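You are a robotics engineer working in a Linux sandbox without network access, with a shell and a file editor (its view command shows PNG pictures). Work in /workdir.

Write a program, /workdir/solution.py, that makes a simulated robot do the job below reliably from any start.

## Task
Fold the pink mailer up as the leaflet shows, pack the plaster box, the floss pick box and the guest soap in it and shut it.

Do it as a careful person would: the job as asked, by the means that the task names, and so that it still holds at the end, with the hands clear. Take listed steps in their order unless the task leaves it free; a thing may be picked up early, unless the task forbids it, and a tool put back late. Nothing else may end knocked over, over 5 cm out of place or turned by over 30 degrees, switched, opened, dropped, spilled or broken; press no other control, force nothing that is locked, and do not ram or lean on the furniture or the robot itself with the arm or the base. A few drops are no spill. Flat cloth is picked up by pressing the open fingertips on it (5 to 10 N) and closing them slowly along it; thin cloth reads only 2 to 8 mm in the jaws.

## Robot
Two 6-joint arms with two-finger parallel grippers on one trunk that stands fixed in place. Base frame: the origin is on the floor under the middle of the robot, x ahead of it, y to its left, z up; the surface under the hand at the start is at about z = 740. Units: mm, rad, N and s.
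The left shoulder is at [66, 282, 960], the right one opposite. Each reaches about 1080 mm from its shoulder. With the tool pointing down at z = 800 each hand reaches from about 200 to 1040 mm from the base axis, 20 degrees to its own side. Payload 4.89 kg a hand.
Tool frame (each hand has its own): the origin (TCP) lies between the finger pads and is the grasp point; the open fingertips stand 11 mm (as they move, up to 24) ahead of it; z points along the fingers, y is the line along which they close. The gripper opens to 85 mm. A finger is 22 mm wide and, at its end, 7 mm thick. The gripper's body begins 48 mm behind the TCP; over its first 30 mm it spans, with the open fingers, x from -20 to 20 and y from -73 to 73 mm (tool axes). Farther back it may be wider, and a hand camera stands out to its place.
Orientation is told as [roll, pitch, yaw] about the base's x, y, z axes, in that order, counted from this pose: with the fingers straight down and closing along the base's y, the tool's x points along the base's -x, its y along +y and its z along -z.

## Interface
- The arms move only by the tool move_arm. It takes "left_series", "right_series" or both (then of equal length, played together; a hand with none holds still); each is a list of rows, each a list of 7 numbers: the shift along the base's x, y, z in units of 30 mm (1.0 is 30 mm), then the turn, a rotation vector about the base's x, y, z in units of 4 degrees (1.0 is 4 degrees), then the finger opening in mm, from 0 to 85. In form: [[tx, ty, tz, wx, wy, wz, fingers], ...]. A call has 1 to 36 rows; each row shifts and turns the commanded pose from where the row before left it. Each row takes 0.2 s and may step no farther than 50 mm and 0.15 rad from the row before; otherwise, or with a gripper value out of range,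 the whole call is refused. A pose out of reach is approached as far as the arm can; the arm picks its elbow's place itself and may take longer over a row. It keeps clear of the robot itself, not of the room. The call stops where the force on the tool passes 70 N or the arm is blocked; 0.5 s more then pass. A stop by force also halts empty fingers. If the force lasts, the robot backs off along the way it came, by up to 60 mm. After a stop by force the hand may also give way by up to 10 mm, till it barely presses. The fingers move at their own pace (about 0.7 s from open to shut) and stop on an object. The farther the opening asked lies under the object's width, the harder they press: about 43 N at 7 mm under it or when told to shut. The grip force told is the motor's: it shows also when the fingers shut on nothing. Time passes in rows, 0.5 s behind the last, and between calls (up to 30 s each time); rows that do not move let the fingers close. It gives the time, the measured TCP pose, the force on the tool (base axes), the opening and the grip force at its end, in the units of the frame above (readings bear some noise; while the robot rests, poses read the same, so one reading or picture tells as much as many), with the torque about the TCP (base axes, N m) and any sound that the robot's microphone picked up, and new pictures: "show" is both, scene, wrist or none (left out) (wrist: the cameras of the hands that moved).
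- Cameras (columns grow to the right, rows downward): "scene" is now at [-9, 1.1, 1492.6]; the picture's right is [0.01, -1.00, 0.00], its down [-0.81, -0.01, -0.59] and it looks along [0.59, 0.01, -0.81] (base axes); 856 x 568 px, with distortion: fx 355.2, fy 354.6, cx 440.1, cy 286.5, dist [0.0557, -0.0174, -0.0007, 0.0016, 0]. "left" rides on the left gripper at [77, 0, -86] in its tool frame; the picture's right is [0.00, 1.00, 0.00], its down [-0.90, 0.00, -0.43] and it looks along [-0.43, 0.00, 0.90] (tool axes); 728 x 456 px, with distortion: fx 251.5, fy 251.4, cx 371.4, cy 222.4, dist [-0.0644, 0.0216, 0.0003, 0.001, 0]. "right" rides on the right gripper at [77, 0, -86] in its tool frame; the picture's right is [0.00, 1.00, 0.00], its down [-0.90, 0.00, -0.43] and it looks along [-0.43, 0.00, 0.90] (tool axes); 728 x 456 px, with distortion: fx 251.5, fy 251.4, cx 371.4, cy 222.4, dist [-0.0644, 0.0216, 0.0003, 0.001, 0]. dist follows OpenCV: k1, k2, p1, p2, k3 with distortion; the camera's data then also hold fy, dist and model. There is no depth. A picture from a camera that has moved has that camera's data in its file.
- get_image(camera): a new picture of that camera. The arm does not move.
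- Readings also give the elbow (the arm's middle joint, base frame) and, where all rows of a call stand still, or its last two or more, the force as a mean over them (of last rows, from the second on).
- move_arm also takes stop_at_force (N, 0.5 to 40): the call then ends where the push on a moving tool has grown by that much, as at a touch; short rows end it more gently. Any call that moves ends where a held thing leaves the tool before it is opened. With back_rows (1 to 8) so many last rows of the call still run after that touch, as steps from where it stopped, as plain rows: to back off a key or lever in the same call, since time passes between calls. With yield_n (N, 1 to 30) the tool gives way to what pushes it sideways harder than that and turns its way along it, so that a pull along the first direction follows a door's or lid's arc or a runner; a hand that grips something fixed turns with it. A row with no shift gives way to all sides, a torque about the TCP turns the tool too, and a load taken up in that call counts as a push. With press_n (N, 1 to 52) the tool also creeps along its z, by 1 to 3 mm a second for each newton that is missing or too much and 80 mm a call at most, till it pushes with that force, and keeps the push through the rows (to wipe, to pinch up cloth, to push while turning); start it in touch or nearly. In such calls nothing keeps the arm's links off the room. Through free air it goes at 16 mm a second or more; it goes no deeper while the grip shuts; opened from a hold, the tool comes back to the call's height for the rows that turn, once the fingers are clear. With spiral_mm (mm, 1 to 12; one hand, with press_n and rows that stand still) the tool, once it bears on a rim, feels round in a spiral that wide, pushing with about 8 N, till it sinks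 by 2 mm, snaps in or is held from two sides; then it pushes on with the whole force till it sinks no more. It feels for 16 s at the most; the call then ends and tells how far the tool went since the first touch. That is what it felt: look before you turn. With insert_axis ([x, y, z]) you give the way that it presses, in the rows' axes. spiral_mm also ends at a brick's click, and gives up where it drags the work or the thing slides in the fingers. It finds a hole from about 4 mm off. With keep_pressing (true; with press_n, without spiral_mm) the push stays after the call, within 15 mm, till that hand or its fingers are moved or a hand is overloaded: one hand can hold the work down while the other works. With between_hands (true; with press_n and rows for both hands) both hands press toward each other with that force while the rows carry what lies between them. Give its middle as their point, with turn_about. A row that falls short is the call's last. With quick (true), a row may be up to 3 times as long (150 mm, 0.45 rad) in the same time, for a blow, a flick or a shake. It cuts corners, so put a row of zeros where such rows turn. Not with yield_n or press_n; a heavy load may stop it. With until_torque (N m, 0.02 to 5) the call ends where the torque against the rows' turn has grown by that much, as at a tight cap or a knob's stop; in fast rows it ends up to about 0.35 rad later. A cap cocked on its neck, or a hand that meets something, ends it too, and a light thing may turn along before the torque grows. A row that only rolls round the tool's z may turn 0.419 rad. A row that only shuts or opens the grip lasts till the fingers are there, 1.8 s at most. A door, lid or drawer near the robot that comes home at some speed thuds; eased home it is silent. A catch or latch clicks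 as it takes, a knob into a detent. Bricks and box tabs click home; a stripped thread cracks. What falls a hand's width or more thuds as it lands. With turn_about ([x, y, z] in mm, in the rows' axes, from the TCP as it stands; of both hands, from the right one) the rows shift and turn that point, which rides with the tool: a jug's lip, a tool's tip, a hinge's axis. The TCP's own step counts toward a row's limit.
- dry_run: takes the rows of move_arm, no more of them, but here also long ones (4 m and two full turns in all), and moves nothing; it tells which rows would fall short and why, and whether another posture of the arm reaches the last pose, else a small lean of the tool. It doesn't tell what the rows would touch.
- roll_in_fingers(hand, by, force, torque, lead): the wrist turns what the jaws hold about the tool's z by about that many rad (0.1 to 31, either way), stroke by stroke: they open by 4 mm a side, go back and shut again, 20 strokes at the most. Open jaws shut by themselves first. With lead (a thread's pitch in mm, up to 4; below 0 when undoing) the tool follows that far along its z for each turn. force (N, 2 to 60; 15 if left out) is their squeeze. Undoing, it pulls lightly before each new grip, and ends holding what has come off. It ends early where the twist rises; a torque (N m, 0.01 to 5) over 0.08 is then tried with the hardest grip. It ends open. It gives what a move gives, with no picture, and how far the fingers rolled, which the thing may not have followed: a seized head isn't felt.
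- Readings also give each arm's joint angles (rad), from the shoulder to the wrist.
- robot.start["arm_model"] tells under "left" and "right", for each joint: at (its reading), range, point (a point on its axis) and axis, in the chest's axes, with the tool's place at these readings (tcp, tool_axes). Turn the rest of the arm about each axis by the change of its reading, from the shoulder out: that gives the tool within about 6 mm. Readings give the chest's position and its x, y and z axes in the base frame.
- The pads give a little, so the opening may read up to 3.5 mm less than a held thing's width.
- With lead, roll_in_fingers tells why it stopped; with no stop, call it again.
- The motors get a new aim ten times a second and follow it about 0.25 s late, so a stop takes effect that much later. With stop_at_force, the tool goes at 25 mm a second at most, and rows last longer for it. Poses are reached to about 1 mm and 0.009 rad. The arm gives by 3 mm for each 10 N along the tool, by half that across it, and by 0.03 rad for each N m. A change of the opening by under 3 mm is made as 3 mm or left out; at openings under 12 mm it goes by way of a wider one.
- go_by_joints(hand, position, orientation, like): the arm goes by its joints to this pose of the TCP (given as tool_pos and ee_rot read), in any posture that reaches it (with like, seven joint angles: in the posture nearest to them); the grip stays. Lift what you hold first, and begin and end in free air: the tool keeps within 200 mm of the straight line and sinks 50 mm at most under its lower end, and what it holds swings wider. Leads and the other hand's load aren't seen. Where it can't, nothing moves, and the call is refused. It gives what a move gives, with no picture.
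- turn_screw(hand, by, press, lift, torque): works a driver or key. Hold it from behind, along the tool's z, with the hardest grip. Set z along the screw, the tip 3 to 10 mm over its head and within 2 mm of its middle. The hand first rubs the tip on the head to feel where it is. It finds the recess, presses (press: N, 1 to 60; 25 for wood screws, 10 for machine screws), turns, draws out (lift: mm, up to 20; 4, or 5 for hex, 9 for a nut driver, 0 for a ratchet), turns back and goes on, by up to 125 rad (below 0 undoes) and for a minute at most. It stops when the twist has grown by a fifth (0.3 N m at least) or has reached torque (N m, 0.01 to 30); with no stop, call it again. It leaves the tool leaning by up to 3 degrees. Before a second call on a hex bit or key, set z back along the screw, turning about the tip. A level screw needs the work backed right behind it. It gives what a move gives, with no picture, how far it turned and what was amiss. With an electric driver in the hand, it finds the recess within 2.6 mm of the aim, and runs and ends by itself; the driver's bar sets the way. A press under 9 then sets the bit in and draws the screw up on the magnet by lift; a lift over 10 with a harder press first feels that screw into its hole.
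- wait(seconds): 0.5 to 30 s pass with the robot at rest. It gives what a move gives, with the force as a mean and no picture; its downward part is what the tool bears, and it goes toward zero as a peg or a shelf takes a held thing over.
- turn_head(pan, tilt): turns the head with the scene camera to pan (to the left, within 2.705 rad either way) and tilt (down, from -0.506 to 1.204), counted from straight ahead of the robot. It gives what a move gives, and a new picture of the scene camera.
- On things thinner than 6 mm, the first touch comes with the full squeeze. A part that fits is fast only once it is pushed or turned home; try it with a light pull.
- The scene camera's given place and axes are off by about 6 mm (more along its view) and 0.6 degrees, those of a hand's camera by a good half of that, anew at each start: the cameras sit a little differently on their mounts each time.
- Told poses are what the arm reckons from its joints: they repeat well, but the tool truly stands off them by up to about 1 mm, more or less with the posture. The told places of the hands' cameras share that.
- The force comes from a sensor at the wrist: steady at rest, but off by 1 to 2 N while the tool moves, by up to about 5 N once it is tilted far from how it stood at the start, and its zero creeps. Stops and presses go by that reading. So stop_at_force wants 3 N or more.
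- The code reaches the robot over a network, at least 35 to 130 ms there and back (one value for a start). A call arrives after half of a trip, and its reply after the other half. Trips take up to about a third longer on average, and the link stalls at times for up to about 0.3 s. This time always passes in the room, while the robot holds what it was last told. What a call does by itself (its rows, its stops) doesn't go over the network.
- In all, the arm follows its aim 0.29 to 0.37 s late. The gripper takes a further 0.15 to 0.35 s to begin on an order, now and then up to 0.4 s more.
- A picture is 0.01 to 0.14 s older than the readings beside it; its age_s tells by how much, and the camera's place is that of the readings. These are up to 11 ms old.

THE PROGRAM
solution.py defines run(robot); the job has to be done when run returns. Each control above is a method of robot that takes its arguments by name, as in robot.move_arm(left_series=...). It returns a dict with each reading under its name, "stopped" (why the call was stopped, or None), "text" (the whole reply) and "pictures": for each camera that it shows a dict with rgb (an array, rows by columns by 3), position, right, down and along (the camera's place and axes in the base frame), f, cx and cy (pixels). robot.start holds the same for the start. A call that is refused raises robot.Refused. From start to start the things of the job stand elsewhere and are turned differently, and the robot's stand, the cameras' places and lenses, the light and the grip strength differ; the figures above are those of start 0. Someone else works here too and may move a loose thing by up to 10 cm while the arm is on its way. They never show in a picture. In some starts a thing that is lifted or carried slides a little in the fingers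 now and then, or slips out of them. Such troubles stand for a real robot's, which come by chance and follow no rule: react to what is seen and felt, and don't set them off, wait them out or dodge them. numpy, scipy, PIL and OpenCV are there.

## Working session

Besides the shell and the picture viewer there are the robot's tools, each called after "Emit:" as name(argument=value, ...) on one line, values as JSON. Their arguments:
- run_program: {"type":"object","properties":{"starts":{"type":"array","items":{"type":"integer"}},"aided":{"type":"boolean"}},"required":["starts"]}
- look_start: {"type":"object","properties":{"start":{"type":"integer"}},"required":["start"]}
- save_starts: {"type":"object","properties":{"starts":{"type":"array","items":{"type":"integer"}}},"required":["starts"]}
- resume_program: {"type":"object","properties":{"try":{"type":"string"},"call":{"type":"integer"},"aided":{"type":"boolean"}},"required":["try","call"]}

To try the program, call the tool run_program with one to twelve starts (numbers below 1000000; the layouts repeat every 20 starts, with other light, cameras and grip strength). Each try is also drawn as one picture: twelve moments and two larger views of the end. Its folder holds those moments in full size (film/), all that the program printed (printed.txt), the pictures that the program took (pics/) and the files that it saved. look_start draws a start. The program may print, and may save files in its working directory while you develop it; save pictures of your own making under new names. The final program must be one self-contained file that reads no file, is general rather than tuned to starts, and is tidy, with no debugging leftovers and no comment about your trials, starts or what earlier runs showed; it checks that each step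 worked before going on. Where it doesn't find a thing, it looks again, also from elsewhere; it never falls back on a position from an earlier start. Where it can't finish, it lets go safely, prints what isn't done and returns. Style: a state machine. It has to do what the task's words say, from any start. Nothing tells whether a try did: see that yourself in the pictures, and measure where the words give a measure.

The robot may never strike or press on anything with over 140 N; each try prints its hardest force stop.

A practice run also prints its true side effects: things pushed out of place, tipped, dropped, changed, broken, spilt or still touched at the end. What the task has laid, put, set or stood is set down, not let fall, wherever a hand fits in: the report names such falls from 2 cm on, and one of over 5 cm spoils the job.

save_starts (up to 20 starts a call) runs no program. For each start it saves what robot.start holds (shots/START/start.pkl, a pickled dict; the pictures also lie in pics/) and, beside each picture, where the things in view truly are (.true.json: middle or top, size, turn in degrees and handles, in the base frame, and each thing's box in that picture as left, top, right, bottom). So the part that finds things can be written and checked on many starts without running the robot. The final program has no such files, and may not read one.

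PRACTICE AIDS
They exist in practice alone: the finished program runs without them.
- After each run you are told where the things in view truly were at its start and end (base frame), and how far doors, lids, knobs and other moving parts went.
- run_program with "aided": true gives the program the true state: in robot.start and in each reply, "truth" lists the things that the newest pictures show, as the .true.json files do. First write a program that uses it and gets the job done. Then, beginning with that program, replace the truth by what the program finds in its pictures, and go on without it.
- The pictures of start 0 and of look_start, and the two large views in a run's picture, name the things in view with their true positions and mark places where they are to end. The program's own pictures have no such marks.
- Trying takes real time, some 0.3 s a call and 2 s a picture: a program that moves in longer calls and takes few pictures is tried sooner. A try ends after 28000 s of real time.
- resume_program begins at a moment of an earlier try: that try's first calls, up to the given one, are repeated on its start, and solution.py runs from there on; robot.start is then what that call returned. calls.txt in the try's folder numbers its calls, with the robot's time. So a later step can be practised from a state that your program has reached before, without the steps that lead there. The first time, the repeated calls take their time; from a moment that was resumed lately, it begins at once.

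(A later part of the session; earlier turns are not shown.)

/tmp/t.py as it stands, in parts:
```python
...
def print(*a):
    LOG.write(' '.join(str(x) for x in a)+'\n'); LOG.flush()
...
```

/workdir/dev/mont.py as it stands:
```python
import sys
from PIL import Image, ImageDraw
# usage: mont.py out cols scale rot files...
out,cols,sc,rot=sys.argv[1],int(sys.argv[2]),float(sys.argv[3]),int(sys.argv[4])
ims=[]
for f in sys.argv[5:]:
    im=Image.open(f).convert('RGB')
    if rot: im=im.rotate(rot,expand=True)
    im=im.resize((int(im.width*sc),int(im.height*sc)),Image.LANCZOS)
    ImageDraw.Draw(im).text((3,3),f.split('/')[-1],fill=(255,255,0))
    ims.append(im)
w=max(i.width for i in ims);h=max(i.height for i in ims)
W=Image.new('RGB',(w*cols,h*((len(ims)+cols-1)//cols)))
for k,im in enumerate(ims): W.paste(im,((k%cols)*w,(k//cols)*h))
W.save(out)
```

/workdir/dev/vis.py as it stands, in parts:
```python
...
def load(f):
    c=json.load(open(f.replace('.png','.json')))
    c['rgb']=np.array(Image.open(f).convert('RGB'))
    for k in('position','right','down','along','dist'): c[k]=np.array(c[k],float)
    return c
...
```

```bash
cd /workdir && for s in 11 13 15 16 17 25; do echo "== $s"; sed -n '/^pick the plaster box t/,/^fold the flap t/p' runs/021_start$s/verbose.txt | grep -A3 "m6 stop_" | grep -v "^--\|#" | sed 's/r\[[^]]*\] e\[[^]]*\] //' | cut -c1-110 | paste - - - - | sed 's/  */ /g; s/t=[0-9]* //g' | cut -c1-200; grep -h "in box\|FIX\|FAILED\|UNSEEN\|^    [0-9]" runs/021_start$s/log.txt | grep -v click| cut -c1-175; done
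```

```text
== 11
 184 m6 stop_ F[-0. 0.4 0.4] o67.9/0 	 185 m2 F[0.1 0.6 0.2] o49.7/2 	 186 m2 F[-0.5 0.3 1.4] o49.2/10 	 187 m3 F[-0.2 0.8 -0.5] o49.2/10 
 202 m6 stop_ F[-0.1 0.5 0.5] o66.7/0 	 203 m2 F[-0.2 0.4 0.4] o48.0/2 	 204 m2 F[-0. 0.4 0.9] o47.3/10 	 205 m3 F[-0.1 0.3 -0.5] o47.3/10 
 220 m6 stop_ F[-0. 0.3 1.1] o64.8/0 	 221 m2 F[-0.1 0.2 1.3] o46.1/17 	 222 m3 F[ 0.2 0.7 -0.9] o46.1/17 	pack the guest soap t=357
    135 t=219 m22  l[-17.1  92.3  18.6] e[ 0.7 -3.1  1.3] F[ 1.6 -2.4 -0.5] o14.4/2 in row 18 (left hand): the held thing left the tool 
    170 t=288 m4 press,inser,keep_ r[-16.1 -95.    9.7] e[ 1.4 -0.4 -7.5] F[ 0.3 -2.3  2.8] o9.6/2 in row 4 (right hand): the held thing left the tool 
  #196 in box True [ 1.5  0.6 10.7] 0.0 tilt 0 
  #214 in box True [ 2.1  1.1 27.7] 0.0 tilt 0 
  #231 in box True [ 3.4  0.1 45.7] 0.0 tilt 0 
    238 t=384 m33  r[  8.5 -30.3 160.7] e[-1.2 -0.4  1.1] F[ 0.3 -0.1  2.2] o13.7/1 in row 33 (right hand): the held thing left the tool 
    254 t=406 m1  l[-19.4 104.7 108.8] e[ -1.1  -1.4 -10.5] F[-0.5 -0.  -0.9] o55.9/0 in row 1 (left hand): the held thing left the tool 
    269 t=441 m1  r[ -16.5 -105.3  104.1] e[ -0.2  -0.2 -15.9] F[-0.2  1.2  0.5] o55.7/0 in row 1 (right hand): the held thing left the tool 
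== 13
 185 m6 stop_ F[-0.2 -0.3 0.7] o68.4/0 	 186 m2 F[-0.2 -0.5 1. ] o49.6/4 	 187 m2 F[ 0.2 -0.3 1.2] o49.2/13 	 188 m3 F[-0.4 -0.6 -0.3] o49.2/13 
 203 m6 stop_ F[-0.2 -0.4 0.8] o64.3/0 	 204 m2 F[-0.3 -0.3 0.6] o47.6/3 	 205 m2 F[-0.7 -0.4 1.2] o47.2/12 	 206 m3 F[-0.3 -0.6 0.1] o47.2/13 
 221 m6 stop_ F[-0.7 -0.5 0.5] o62.8/0 	 222 m2 F[-0.7 -0.3 0.7] o46.0/18 	 223 m3 F[-0.2 -0.1 -0.2] o46.0/17 	pack the guest soap t=355
    146 t=241 m35  r[ 39.6 -58.7  20.2] e[-0.8 -0.4  0.1] F[-3.  -0.9 -0.3] o0.0/26  ['the right forearm leant on something, up to 6 N']
    147 t=244 m6  r[  -0.2 -225.1   49.7] e[-0.3 -0.2 -0.4] F[-2.1  0.3 -0.3] o0.0/26  ['the right forearm leant on something, up to 9 N']
    166 t=272 m19  r[ -16.9 -259.1    9.1] e[   1.3 -135.3 -111.3] F[-1.9  0.1  0.2] o0.0/26 in row 9 (left hand): passed its limit at 70 N  
    171 t=286 m4 press,inser,keep_ r[-19.2 -93.4  10.2] e[-0.9 -0.  -7. ] F[0.6 1.3 0.2] o9.2/2 in row 4 (right hand): the held thing left the tool 
  #197 in box True [ 2.8  0.5 10.8] -0.0 tilt 0 
  #215 in box True [ 1.7  0.5 27.8] -0.0 tilt 0 
  #232 in box True [ 2.8 -0.4 45.8] 1.0 tilt 0 
    239 t=382 m33  r[  8.1 -31.  161.9] e[-1.6 -1.   2.3] F[-1.3 -0.   2.8] o14.4/0 in row 33 (right hand): the held thing left the tool 
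    255 t=404 m1  l[-19.2 106.  108.7] e[ -1.7  -1.  -12.8] F[-2.1  2.1  0.5] o55.5/0 in row 1 (left hand): the held thing left the tool 
    270 t=439 m1  r[ -16.6 -106.7  103.8] e[ -0.5  -0.  -16.7] F[-1.2 -0.5  0.1] o55.5/0 in row 1 (right hand): the held thing left the tool 
  #277 M480,291,-1.5 lid=112(91) 1366/10 0.3s  FIX lid
== 15
 189 m6 stop_ F[-0.2 -0.8 1.1] o68.4/0 	 190 m2 F[-0. -0.5 1. ] o50.0/3 	 191 m2 F[ 0.1 -0.5 1.6] o49.2/14 	 192 m3 F[ 0.3 -0.9 0.4] o49.2/15 
 207 m6 stop_ F[ 0.4 -0.9 1.1] o67.2/0 	 208 m2 F[ 0.3 -0.7 1.3] o48.0/3 	 209 m2 F[ 0.2 -0.9 1.6] o47.2/12 	 210 m3 F[ 0. -0.7 0.1] o47.2/12 
 225 m6 stop_ F[-0.1 -0.1 0.8] o64.8/0 	 226 m2 F[-0.3 -0.6 1.1] o46.0/17 	 227 m3 F[-0.3 -0.8 0.1] o46.0/17 	pack the guest soap t=360
    137 t=218 m22  l[-17.4  92.9  18.5] e[ 0.5 -2.5  1.2] F[ 0.8 -2.9  0.1] o14.8/2 in row 18 (left hand): the held thing left the tool 
    140 t=224 m4 press,inser,keep_ l[-17.   94.   10.5] e[ 0.5  0.1 -6.7] F[ 1.1 -1.2  0.3] o12.4/0 in row 4 (left hand): the held thing left the tool 
    172 t=285 m4 press,inser,keep_ r[-17.  -96.2  10.6] e[ 0.7 -0.3 -6.6] F[-2.4 -0.4  3.2] o9.2/2 in row 4 (right hand): the held thing left the tool 
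  #201 in box True [ 2.2  0.1 11. ] -1.0 tilt 0 
  #219 in box True [ 1.3  0.1 28. ] 0.0 tilt 0 
  #236 in box True [ 2.2  0.1 46. ] 0.0 tilt 0 
    243 t=388 m33  r[  9.  -30.6 162.4] e[-0.5 -0.7  2.9] F[-0.3 -1.   3.3] o14.4/0 in row 33 (right hand): the held thing left the tool 
    259 t=410 m1  l[-21.8 103.3 109.2] e[ -1.5  -0.7 -11. ] F[ 0.3 -1.3 -0.7] o55.6/0 in row 1 (left hand): the held thing left the tool 
    274 t=444 m1  r[ -16.6 -106.1  104. ] e[ -0.7  -0.4 -15.6] F[ 1.5 -1.3  0.5] o55.2/0 in row 1 (right hand): the held thing left the tool 
== 16
 192 m6 stop_ F[-0.6 0.8 0.4] o68.4/0 	 193 m2 F[-0.3 0.6 0.6] o50.0/3 	 194 m2 F[-0.5 0.6 1.1] o49.2/13 	 195 m3 F[-0.4 -0. -0.4] o49.2/14 
 210 m6 stop_ F[-0.7 0.3 1. ] o67.2/0 	 211 m2 F[-0.7 0.2 0.8] o47.6/3 	 212 m2 F[-0.9 0.4 1.1] o47.2/14 	 213 m3 F[-0.2 0.2 -0.4] o47.2/14 
 228 m6 stop_ F[-0.5 0.3 0.5] o65.6/0 	 229 m2 F[-0.5 0.1 0.4] o46.0/18 	 230 m3 F[-0.8 0.4 -0.5] o46.0/19 	pack the guest soap t=399
  FAILED
    56 t=84 m14  l[-145.9  -34.3    1.2] e[-28.7   1.1 -56.8] F[-0.2 -0.5 -0.1] o0.0/22 in row 3 (right hand): passed its limit at 70 N  
  FAILED
  FAILED
  #204 in box True [ 4.1  0.2 10.8] -1.0 tilt 0 
  #222 in box True [ 2.2  1.1 27.8] 0.0 tilt 0 
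  #239 in box True [ 3.1  0.3 45.8] 0.0 tilt 0 
    246 t=427 m33  r[  8.8 -30.8 161. ] e[-0.8 -0.7  1.4] F[-1.7  1.3  3.2] o14.0/0 in row 33 (right hand): the held thing left the tool 
    262 t=451 m1  l[-20.6 105.2 108.9] e[ -1.6  -0.4 -11.1] F[-0.4 -0.5  0.4] o54.8/0 in row 1 (left hand): the held thing left the tool 
    277 t=487 m1  r[ -15.8 -105.   105.3] e[  0.2  -0.9 -14.4] F[-1.   0.1  0.8] o54.8/0 in row 1 (right hand): the held thing left the tool 
== 17
 177 m6 stop_ F[-0.9 -0.3 0.5] o68.0/0 	 178 m2 F[ 0.2 -1.2 0.6] o50.0/3 	 179 m2 F[-0.1 -0.7 0.9] o49.6/9 	 180 m3 F[-1. -0.8 -0.1] o49.6/9 
 195 m6 stop_ F[-0.3 -1. 0.8] o66.8/0 	 196 m2 F[-0.3 -1. 0.8] o48.0/1 	 197 m2 F[-0.4 -0.8 0.9] o47.6/9 	 198 m3 F[-0.4 -0.8 0.4] o47.6/9 
 213 m6 stop_ F[0.9 0. 0.3] o64.8/0 	 214 m2 F[ 0.8 -0.2 0.6] o46.1/2 	 215 m2 F[1.1 0. 0.8] o46.1/21 	 216 m3 F[ 0.4 -1. -0.1] o46.1/20 
    128 t=213 m22  l[-18.   94.2  17.7] e[-0.1 -1.1  0.5] F[ 0.1 -3.6 -0.3] o14.4/2 in row 18 (left hand): the held thing left the tool 
    163 t=280 m4 press,inser,keep_ r[-18.9 -95.7  10.5] e[-0.2  0.2 -6.7] F[ 0.6  0.7 -0.7] o9.7/2 in row 3 (right hand): the held thing left the tool 
  #189 in box True [ 3.8 -0.2 10.7] -1.0 tilt 0 
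  #207 in box True [ 1.9 -0.2 27.7] 1.0 tilt 0 
  #225 in box True [ 4.1  0.9 45.7] 1.0 tilt 0 
    232 t=386 m33  r[  7.6 -30.7 162.5] e[-2.  -0.7  2.9] F[ 0.  -0.8  3.3] o13.6/0 in row 33 (right hand): the held thing left the tool 
    248 t=409 m1  l[-17.8 106.7 108.4] e[ -1.5  -1.  -12.4] F[ 1.2 -1.3 -0.2] o55.2/0 in row 1 (left hand): the held thing left the tool 
    263 t=444 m1  r[ -17.8 -107.9  104.3] e[  0.   -0.4 -15.6] F[-0.1 -0.1  1.5] o55.6/0 in row 1 (right hand): the held thing left the tool 
== 25
 218 m6 stop_ F[-0.2 -0.2 0.2] o67.9/0 	 219 m2 F[-0.4 -0.1 -0.2] o49.7/3 	 220 m2 F[-0.6 -0.5 1.1] o48.6/18 	 221 m3 F[-1. -0.5 0. ] o48.6/18 
 236 m6 stop_ F[-0.4 -0.1 0.8] o67.2/0 	 237 m2 F[-0.4 0.2 0.5] o47.6/5 	 238 m2 F[-0.5 -0. 1.1] o47.2/19 	 239 m3 F[ 0.2 -0.4 -0.3] o47.2/19 
 254 m6 stop_ F[-0.5 0.1 0.5] o65.1/0 	 255 m2 F[-0.5 0.2 0.6] o45.8/5 	 256 m2 F[-0.4 0.3 0.8] o45.8/21 	 257 m3 F[ 0.1 0.5 -0.4] o45.8/22 
  FAILED
    137 t=235 m4 press,inser,keep_ l[-14.1  94.8   9.1] e[ 2.4  0.  -8.2] F[-1.  -0.   2.7] o12.9/0 in row 4 (left hand): the held thing left the tool 
    139 t=239 m3  l[-12.2  96.    6.3] e[1.1 1.3 0.2] F[-3.3 -1.1 12.5] o9.1/37 in row 3 (left hand): passed its limit at 70 N  
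    147 t=249 m11  r[ -19.7 -199.8  119.8] e[ 0.3  0.2 -0.2] F[-0.5  1.1 -0.6] o50.4/0 in row 11 (left hand): passed its limit at 70 N  
    148 t=251 m3 press,inser,keep_ l[-11.4  94.2   6.4] e[-0.4 -0.   0.1] F[ 0.2 -0.5  3.8] o9.1/37 in row 3 (left hand): passed its limit at 70 N  
  FAILED
    155 t=267 m6  r[   0.1 -225.4   49.3] e[ 0.  -0.4 -0.7] F[ 0.9  0.7 -0.4] o0.0/32 in row 6 (left hand): passed its limit at 70 N  
    156 t=268 m3 press,inser,keep_ l[-7.  95.5  6.3] e[ 1.9 -0.2 -0.1] F[0.7 0.  0. ] o9.1/37 in row 3 (left hand): passed its limit at 70 N  
  FAILED
    173 t=294 m13 stop_ r[  -0.3 -271.7    2.8] e[-0.3 -0.7  7.8] F[-0.1 -0.2  0.2] o0.0/32 in row 4 (left hand): passed its limit at 70 N  
    175 t=297 m12 stop_ r[   0.2 -271.2    0.8] e[ 0.2 -0.2  5.8] F[-0.1 -0.2  0.3] o0.0/32 in row 5 (left hand): passed its limit at 70 N  
  FAILED
    181 t=309 m15  r[   0.2 -270.8    4.2] e[0.2 0.2 0.2] F[-0.4 -0.   1.1] o0.0/31 in row 15 (left hand): passed its limit at 70 N  
  #230 in box True [ 2.1 -0.4 10.9] -0.0 tilt 0 
  #248 in box True [ 0.   0.3 27.9] -0.0 tilt 0 
  #266 in box True [ 1.9  0.6 45.9] -0.0 tilt 0 
    273 t=450 m33  r[  8.9 -30.5 161.3] e[-0.7 -0.5  1.7] F[-2.1 -0.9  3.4] o14.3/0 in row 33 (right hand): the held thing left the tool 
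    279 t=461 m24  r[ 58.8 -44.6 123.3] e[-0.2 -1.8  1.3] F[ 0.9 -1.3 -1.9] o8.4/4 in row 24 (right hand): the held thing left the tool 
    290 t=474 m1  l[-18.7 104.9 109.5] e[ -1.4  -0.8 -10.6] F[ 0.2  0.9 -0.3] o55.3/0 in row 1 (left hand): the held thing left the tool 
    305 t=511 m1  r[ -17.3 -107.   104.7] e[ -2.5   0.9 -16.7] F[-0.4  0.7 -0.4] o62.3/0 in row 1 (right hand): the held thing left the tool 
```

```bash
cd /workdir && sed -n '/#109/,/#116/p' runs/021_start14/verbose.txt | cut -c1-190; sed -n '/^fold the back up t/,/^fold the front up/p' runs/021_start11/verbose.txt | tail -9 | cut -c1-190; ls runs/021_start14/film
```

```text
  #109 M528,246,-0.2 e[-1.   1.4 -0.2] 778/91 0.2s  
    110 t=153 m36  l[12.7 -0.2 27.3] e[-0.  -0.1  0.2] F[-0.2  0.1  0.1] o0.0/31  
    111 t=155 m2  l[11.5 -0.4 23.3] e[ 0.3 -0.4 -0.4] F[-0.9  0.1  0.7] o0.0/32  
    112 t=163 w0 secon l[11.6 -0.4 23.3] e[ 0.4 -0.4 -0.4] F[-1.1  0.2  1.1] o0.0/32 | r[   1.7 -160.8    5.4] e[ 0.3 -0.1 -0.1] F[-6.   0.5 37.8] o0.0/33  
    113 t=168 m24  l[ 19.9 219.5 169.7] e[-0.1 -0.5 -0.3] F[-0.4  0.6  1. ] o0.0/31  
  #116 M529,246,-0.1 e[-0.4  1.4 -0.1] back=12(12) lbea=-0 rbea=-1(0) 812/110 885/45 1.4s  
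    85 t=114 m6  r[  -0.3 -159.6   11.1] e[-0.3  0.3  0.3] F[-0.7  2.5  1.4] o0.0/26  
    86 t=116 m3 press,inser,keep_ r[  -0.  -159.8    5.3] e[-0.1 -0.1 -5.7] F[-5.6  1.2 28.9] o0.0/26  
  #89 M492,250,-0.2 e[-1.1 -0.3 -0.2] 792/98 793/98 793/98 1.3s  
    90 t=125 m36  l[17.8 -0.7 36.3] e[ 4.9 -0.7  9.3] F[ 9.4  2.1 20.5] o0.0/25  
    91 t=126 m2  l[15.8 -0.6 33.3] e[ 4.4 -0.7  9.6] F[ 7.8  1.1 21.4] o0.0/26  
    92 t=134 w0 secon l[12.8 -0.4 28.9] e[ 1.5 -0.5  5.2] F[ 3.1  1.  10.7] o0.0/26 | r[   0.5 -159.4    5.3] e[ 0.1 -0.1 -0.1] F[-6.7  2.2 39.2] o0.0/26  
    93 t=139 m24  l[ 20.3 219.3 170.6] e[ 0.3 -0.7  0.6] F[ 0.1 -0.7 -1.4] o0.0/26  
  #96 M492,250,0.0 e[ 0.1 -0.5  0. ] back=89(90) lbea=-19(-19) rbea=-19(-19) 923/54 0.6s  
fold the front up t=139
00_0s.png
01_20s.png
02_37s.png
03_63s.png
04_81s.png
05_98s.png
06_121s.png
07_138s.png
08_168s.png
09_215s.png
10_275s.png
11_317s.png
```

```bash
cd /workdir && cat > dev/looks.py <<'E'
import pickle,sys
d=pickle.load(open(sys.argv[1]+'/looks.pkl','rb')); keys=sys.argv[2].split(',')
lo,hi=(int(a) for a in sys.argv[3:5]) if len(sys.argv)>3 else (0,9999)
for l in d['looks']:
    if lo<=l['pics'][-1][0]<=hi: print(l['pics'][-1][0],l['name'],' '.join('%s=%.0f(%s)'%(k,l['result'][k],l['fresh'].get(k,'')) for k in keys))
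E
python3 dev/looks.py runs/021_start14 back,lid,flap 55 125; python3 dev/looks.py runs/021_start11 back,lid,flap 55 100; python3 dev/mont.py /tmp/m.png 2 0.7 0 runs/021_start14/film/07_138s.png runs/021_start14/film/08_168s.png
```

```text
56 raise the back back=0(0.0) lid=0() flap=27()
61 raise the back back=51(51.0) lid=0() flap=30()
68 lift the front back=50() lid=0() flap=30()
72 lift the front back=46() lid=-0() flap=29()
79 lift the front back=45(45.4) lid=-0(-0.2) flap=29()
91 lift the front back=45(45.5) lid=1(-0.2) flap=29()
98 fold the back up back=45() lid=1() flap=29()
102 fold the back up back=44() lid=0() flap=28()
109 fold the back up back=43(44.2) lid=0() flap=28()
116 fold the back up back=12(11.9) lid=-1() flap=73()
123 fold the back up back=11(11.2) lid=-1() flap=72()
58 lift the front back=51() lid=-0() flap=32()
62 lift the front back=46() lid=-0() flap=30()
69 lift the front back=46(45.8) lid=-1(-0.2) flap=30()
82 lift the front back=46(45.8) lid=-1(-0.2) flap=30()
89 fold the back up back=46(45.8) lid=-0() flap=30()
96 fold the back up back=89(89.8) lid=2() flap=30()
```

View /tmp/m.png

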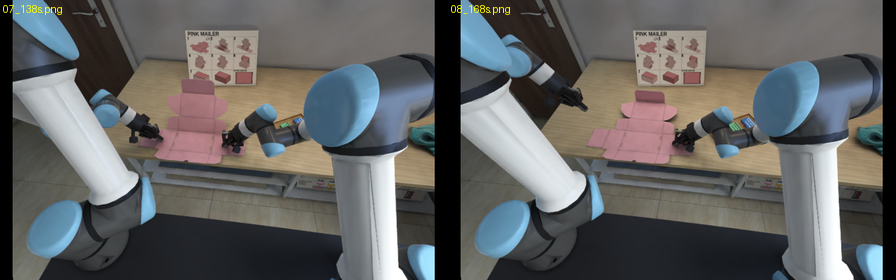

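```bash
cd /workdir && for s in 11 13 15 16 17 18 25; do echo "== $s $(grep -h -o "heard: [a-z, ]*" runs/021_start$s/log.txt | tr '\n' ';') $(sed -n '/^lock the left/,/^pick the pl/p' runs/021_start$s/log.txt | grep -o "M[0-9]*,[0-9]*,[-0-9.]*" | tr '\n' ' ') | $(sed -n '/^fold the flap/,$p' runs/021_start$s/log.txt | grep -o "M[0-9]*,[0-9]*,[-0-9.]*" | sed -n '1p;$p'| tr '\n' ' ')"; done; sed -n '/^roll the left/,/^fold the right back/p;/^roll the right/,/^pick the pl/p' runs/021_start25/verbose.txt | cut -c1-200 | sed 's/press,inser,keep_/P/'; sed -n '/^lift the front t/,/^fold the back/p' runs/021_start16/verbose.txt | head -0; grep -B3 FAILED runs/021_start16/log.txt runs/021_start25/log.txt | grep "#" | cut -c1-140
```

```text
== 11 heard: click, click;heard: click, click; M493,249,-0.5 M490,250,-1.0 M489,250,-1.0 M487,251,-0.6 M486,250,-0.2  | M488,253,-3.3 M486,255,-1.5 
== 13 heard: click, click;heard: click, click; M490,288,-0.0 M490,288,0.2 M489,289,-0.0 M488,289,-0.1 M487,291,-0.2  | M486,291,-1.0 M480,291,-1.5 
== 15 heard: click, click;heard: click, click; M499,246,0.2 M498,246,0.5 M497,247,0.4 M496,246,0.7 M495,247,0.9  | M494,246,-0.6 M492,245,-2.5 
== 16 heard: click, click;heard: click, click; M471,212,-2.5 M471,213,-1.8 M471,214,-2.0 M470,214,-1.9 M470,213,-2.5 M469,213,-2.7  | M469,213,-2.8 M465,213,-3.6 
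== 17 heard: click, click;heard: click, click; M513,229,-1.7 M512,230,-1.9 M512,230,-2.1 M512,231,-2.3 M511,229,-2.6  | M511,230,-2.7 M511,231,-2.1 
== 18 heard: click, click;heard: click, click;heard: crack; M534,242,1.2 M534,243,1.7 M532,242,1.6 M533,244,1.3 M530,242,1.3  | 
== 25 heard: click, click;heard: click, click; M495,239,-0.6 M493,238,-0.7 M493,239,-1.1 M492,238,-0.5 M491,238,-0.6 M492,238,-0.9 M488,238,-1.0 M494,238,-0.9 M494,238,-0.9  | M494,238,-0.8 M491,236,-2.9 
roll the left wall t=221
    134 t=226 m19  l[-16.9 137.8 119.4] e[1.  0.4 0. ] F[0.9 0.8 1.6] o50.0/0  
    135 t=232 m22  l[-16.5  94.7  22. ] e[ 1.5 -0.8  4.7] F[-2.9 -4.8 15.6] o9.1/33  
lock the left wall t=232
    136 t=234 m5  l[-15.6  94.8  16. ] e[ 1.   0.1 -1.3] F[-1.9 -2.1  0.3] o9.1/9  
    137 t=235 m4 P l[-14.1  94.8   9.1] e[ 2.4  0.  -8.2] F[-1.  -0.   2.7] o12.9/0 in row 4 (left hand): the held thing left the tool 
    138 t=237 m4 P l[-13.   94.7   6.1] e[ 0.7 -0.2 -3. ] F[-9.4 -1.4 45.7] o9.1/1  ['heard: click, click']
    139 t=239 m3  l[-12.2  96.    6.3] e[1.1 1.3 0.2] F[-3.3 -1.1 12.5] o9.1/37 in row 3 (left hand): passed its limit at 70 N  
    140 t=240 m3 P r[-59.9 -57.4  42.1] e[0.2 0.2 0. ] F[-5.  -6.7 26.6] o2.8/35  
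    141 t=242 m3  l[-12.3  96.2   6.1] e[1.1 1.5 0. ] F[4.7 5.7 2. ] o9.1/37  
  #144 M495,239,-0.6 e[-0.8 -0.7  0.4] 546/50 0.2s  
fold the right back ear in t=242
roll the right wall t=329
    195 t=332 m6  l[ -0.5  95.8 113.4] e[-1.4  0.2 -8.7] F[ 0.3 -0.1  0.4] o45.1/0  
    196 t=334 m4  l[-29.1 189.7 150.1] e[ 0.9 -0.3  0.1] F[0.7 0.1 0.4] o45.1/0  
    197 t=336 m11  l[-17.3  96.1  17.6] e[0.8 0.5 0.3] F[0.3 0.1 0.4] o9.1/40  
    198 t=338 m3 P l[-17.1  96.   17.4] e[1.  0.4 0.1] F[-3.1  0.  22.9] o9.1/39  
  #201 M494,238,-0.9 e[-1.3 -1.1  0.1] front=84(90) 804/19 0.2s  
    202 t=343 m19  r[ -18.4 -137.8  119.6] e[-0.3 -0.3  0.3] F[ 0.5 -0.6  1.2] o49.7/0  
    203 t=348 m22  r[-18.1 -94.1  21.1] e[-0.2  1.4  3.8] F[-2.1  6.5  9.6] o9.1/39  
lock the right wall t=348
    204 t=350 m5  r[-18.2 -94.1  16.5] e[-0.1 -0.1 -0.8] F[-2.   2.4  0.2] o9.1/10  
    205 t=352 m4 P r[-17.1 -94.5   7.7] e[ 0.9 -0.3 -9.6] F[-3.7 -5.9 32.6] o9.1/11  ['heard: click, click']
  #208 M494,238,-0.9 e[-0.8 -1.2  0.1] rri=90(81) rli=90(99) 506/30 0.1s  
pick the plaster box t=352
runs/021_start16/log.txt-  #22 M462,210,-1.9 e[-0.3  0.3  0.1] 832/46 0.2s  
runs/021_start16/log.txt-  #29 M462,211,-1.9 e[-0.7  0.   0.1] 881/40 0.2s  
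runs/021_start16/log.txt-  #39 M463,211,-1.7 e[0.2 0.4 0.3] flap=7 852/46 0.3s  
runs/021_start16/log.txt-  #62 M467,214,-1.9 e[0.4 0.5 0.1] flap=28 802/41 0.3s  
runs/021_start16/log.txt-  #163 M470,214,-1.9 e[-0.9  0.8  0.1] rli=16(19) 653/15 0.3s  
runs/021_start25/log.txt-  #35 M421,183,-1.6 e[ 1.  -0.7  0.4] flap=27 856/54 0.3s  
runs/021_start25/log.txt-  #47 M425,184,-2.0 e[-0.5 -0.6 -0. ] front=5(7) 893/62 0.3s  
runs/021_start25/log.txt-  #152 M493,238,-0.7 e[ 0.6 -1.   0.3] tilt2 front=90(90) back=86(88) lid=1 flap=28 rbea=-21 rfea=-9(-11) 873/52 0.
runs/021_start25/log.txt-  #160 M493,239,-1.1 e[ 1.7 -0.4 -0.1] tilt2 front=89(90) back=88(89) lid=-0 flap=28 rbea=98 rfea=-12 693/28 0.8s  
runs/021_start25/log.txt-  #180 M492,238,-0.9 e[ 0.  -1.   0.1] front=90(90) back=90(90) lid=2 flap=27 rbea=84 rfea=83 716/15 0.9s  
```

```bash
cd /workdir && cat dev/kin.py | cut -c1-160 | head -38; sed -n '/^fold the right back ear/,/^fold the right front/p' runs/021_start13/log.txt | cut -c1-140; grep -h "leant" runs/0[12]*/log.txt | wc -l
```

```text
import numpy as np, pickle
from scipy.spatial.transform import Rotation as Rot
R0=np.diag([-1.,1,-1])
class Arm:
    def __init__(s,start,h):
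        m=start['arm_model'][h]; s.keep=[0,1,3,4,5,6]
        c=np.array([0,0,960.])
        s.at=np.array(m['at'])[s.keep]; s.rng=np.array(m['range'])[s.keep]
        s.pt=np.array(m['point'])[s.keep]+c; s.ax=np.array(m['axis'])[s.keep]
        s.tcp=np.array(m['tcp'])+c; s.R=np.array(m['tool_axes']).T
    def fk(s,q):
        R=np.eye(3); t=np.zeros(3); P=[];Ax=[]
        for i in range(6):
            p=R@s.pt[i]+t; a=R@s.ax[i]; P.append(p); Ax.append(a)
            Ri=Rot.from_rotvec(a/np.linalg.norm(a)*(q[i]-s.at[i])).as_matrix()
            R=Ri@R; t=Ri@(t-p)+p
        return R@s.tcp+t,R@s.R,np.array(P),np.array(Ax)
    def ik(s,p,R,q=None):
        q=s.at.copy() if q is None else q.copy()
        for it in range(100):
            t,Rq,P,Ax=s.fk(q)
            e=np.r_[(p-t)/300,Rot.from_matrix(R@Rq.T).as_rotvec()]
            if np.linalg.norm(e)<1e-4: return q,True
            J=np.r_[np.cross(Ax,t-P).T/300,Ax.T]
            dq=J.T@np.linalg.solve(J@J.T+1e-4*np.eye(6),e)
            q+=dq*min(1,0.3/np.abs(dq).max())
        return q,False
if __name__=='__main__':
    np.set_printoptions(precision=2,suppress=True)
    st=pickle.load(open('/workdir/shots/0/start.pkl','rb'))
    L=Arm(st,'left')
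    print(L.rng)
    print(L.ik(np.array([349.5,341.1,779.3]),R0))
    print(L.ik(np.array([322,371.5,791.]),R0))
    print(L.ik(np.array([317,371.5,770.]),R0))
    Rl=Rot.from_rotvec([0,-np.radians(20),0]).as_matrix()@R0
    for p in ([506-160,286,754],[506-100,286,800],[506-28,286,777],[506-21,297,854]):
        q,ok=L.ik(np.array(p,float)-Rl[:,2]*24,Rl); print(p,q,ok,L.fk(q)[2][3:].round().tolist())
fold the right back ear in t=226
    146 t=241 m35  r[ 39.6 -58.7  20.2] e[-0.8 -0.4  0.1] F[-3.  -0.9 -0.3] o0.0/26  ['the right forearm leant on something, up to 6 N']
    147 t=244 m6  r[  -0.2 -225.1   49.7] e[-0.3 -0.2 -0.4] F[-2.1  0.3 -0.3] o0.0/26  ['the right forearm leant on something, up to 9 N']
  #150 M490,288,0.2 e[ 0.3 -1.1  0.2] back=87(88) lri=90(82) lli=90(98) rbea=84(83) 674/48 0.5s  
fold the right front ear in t=244
2
```

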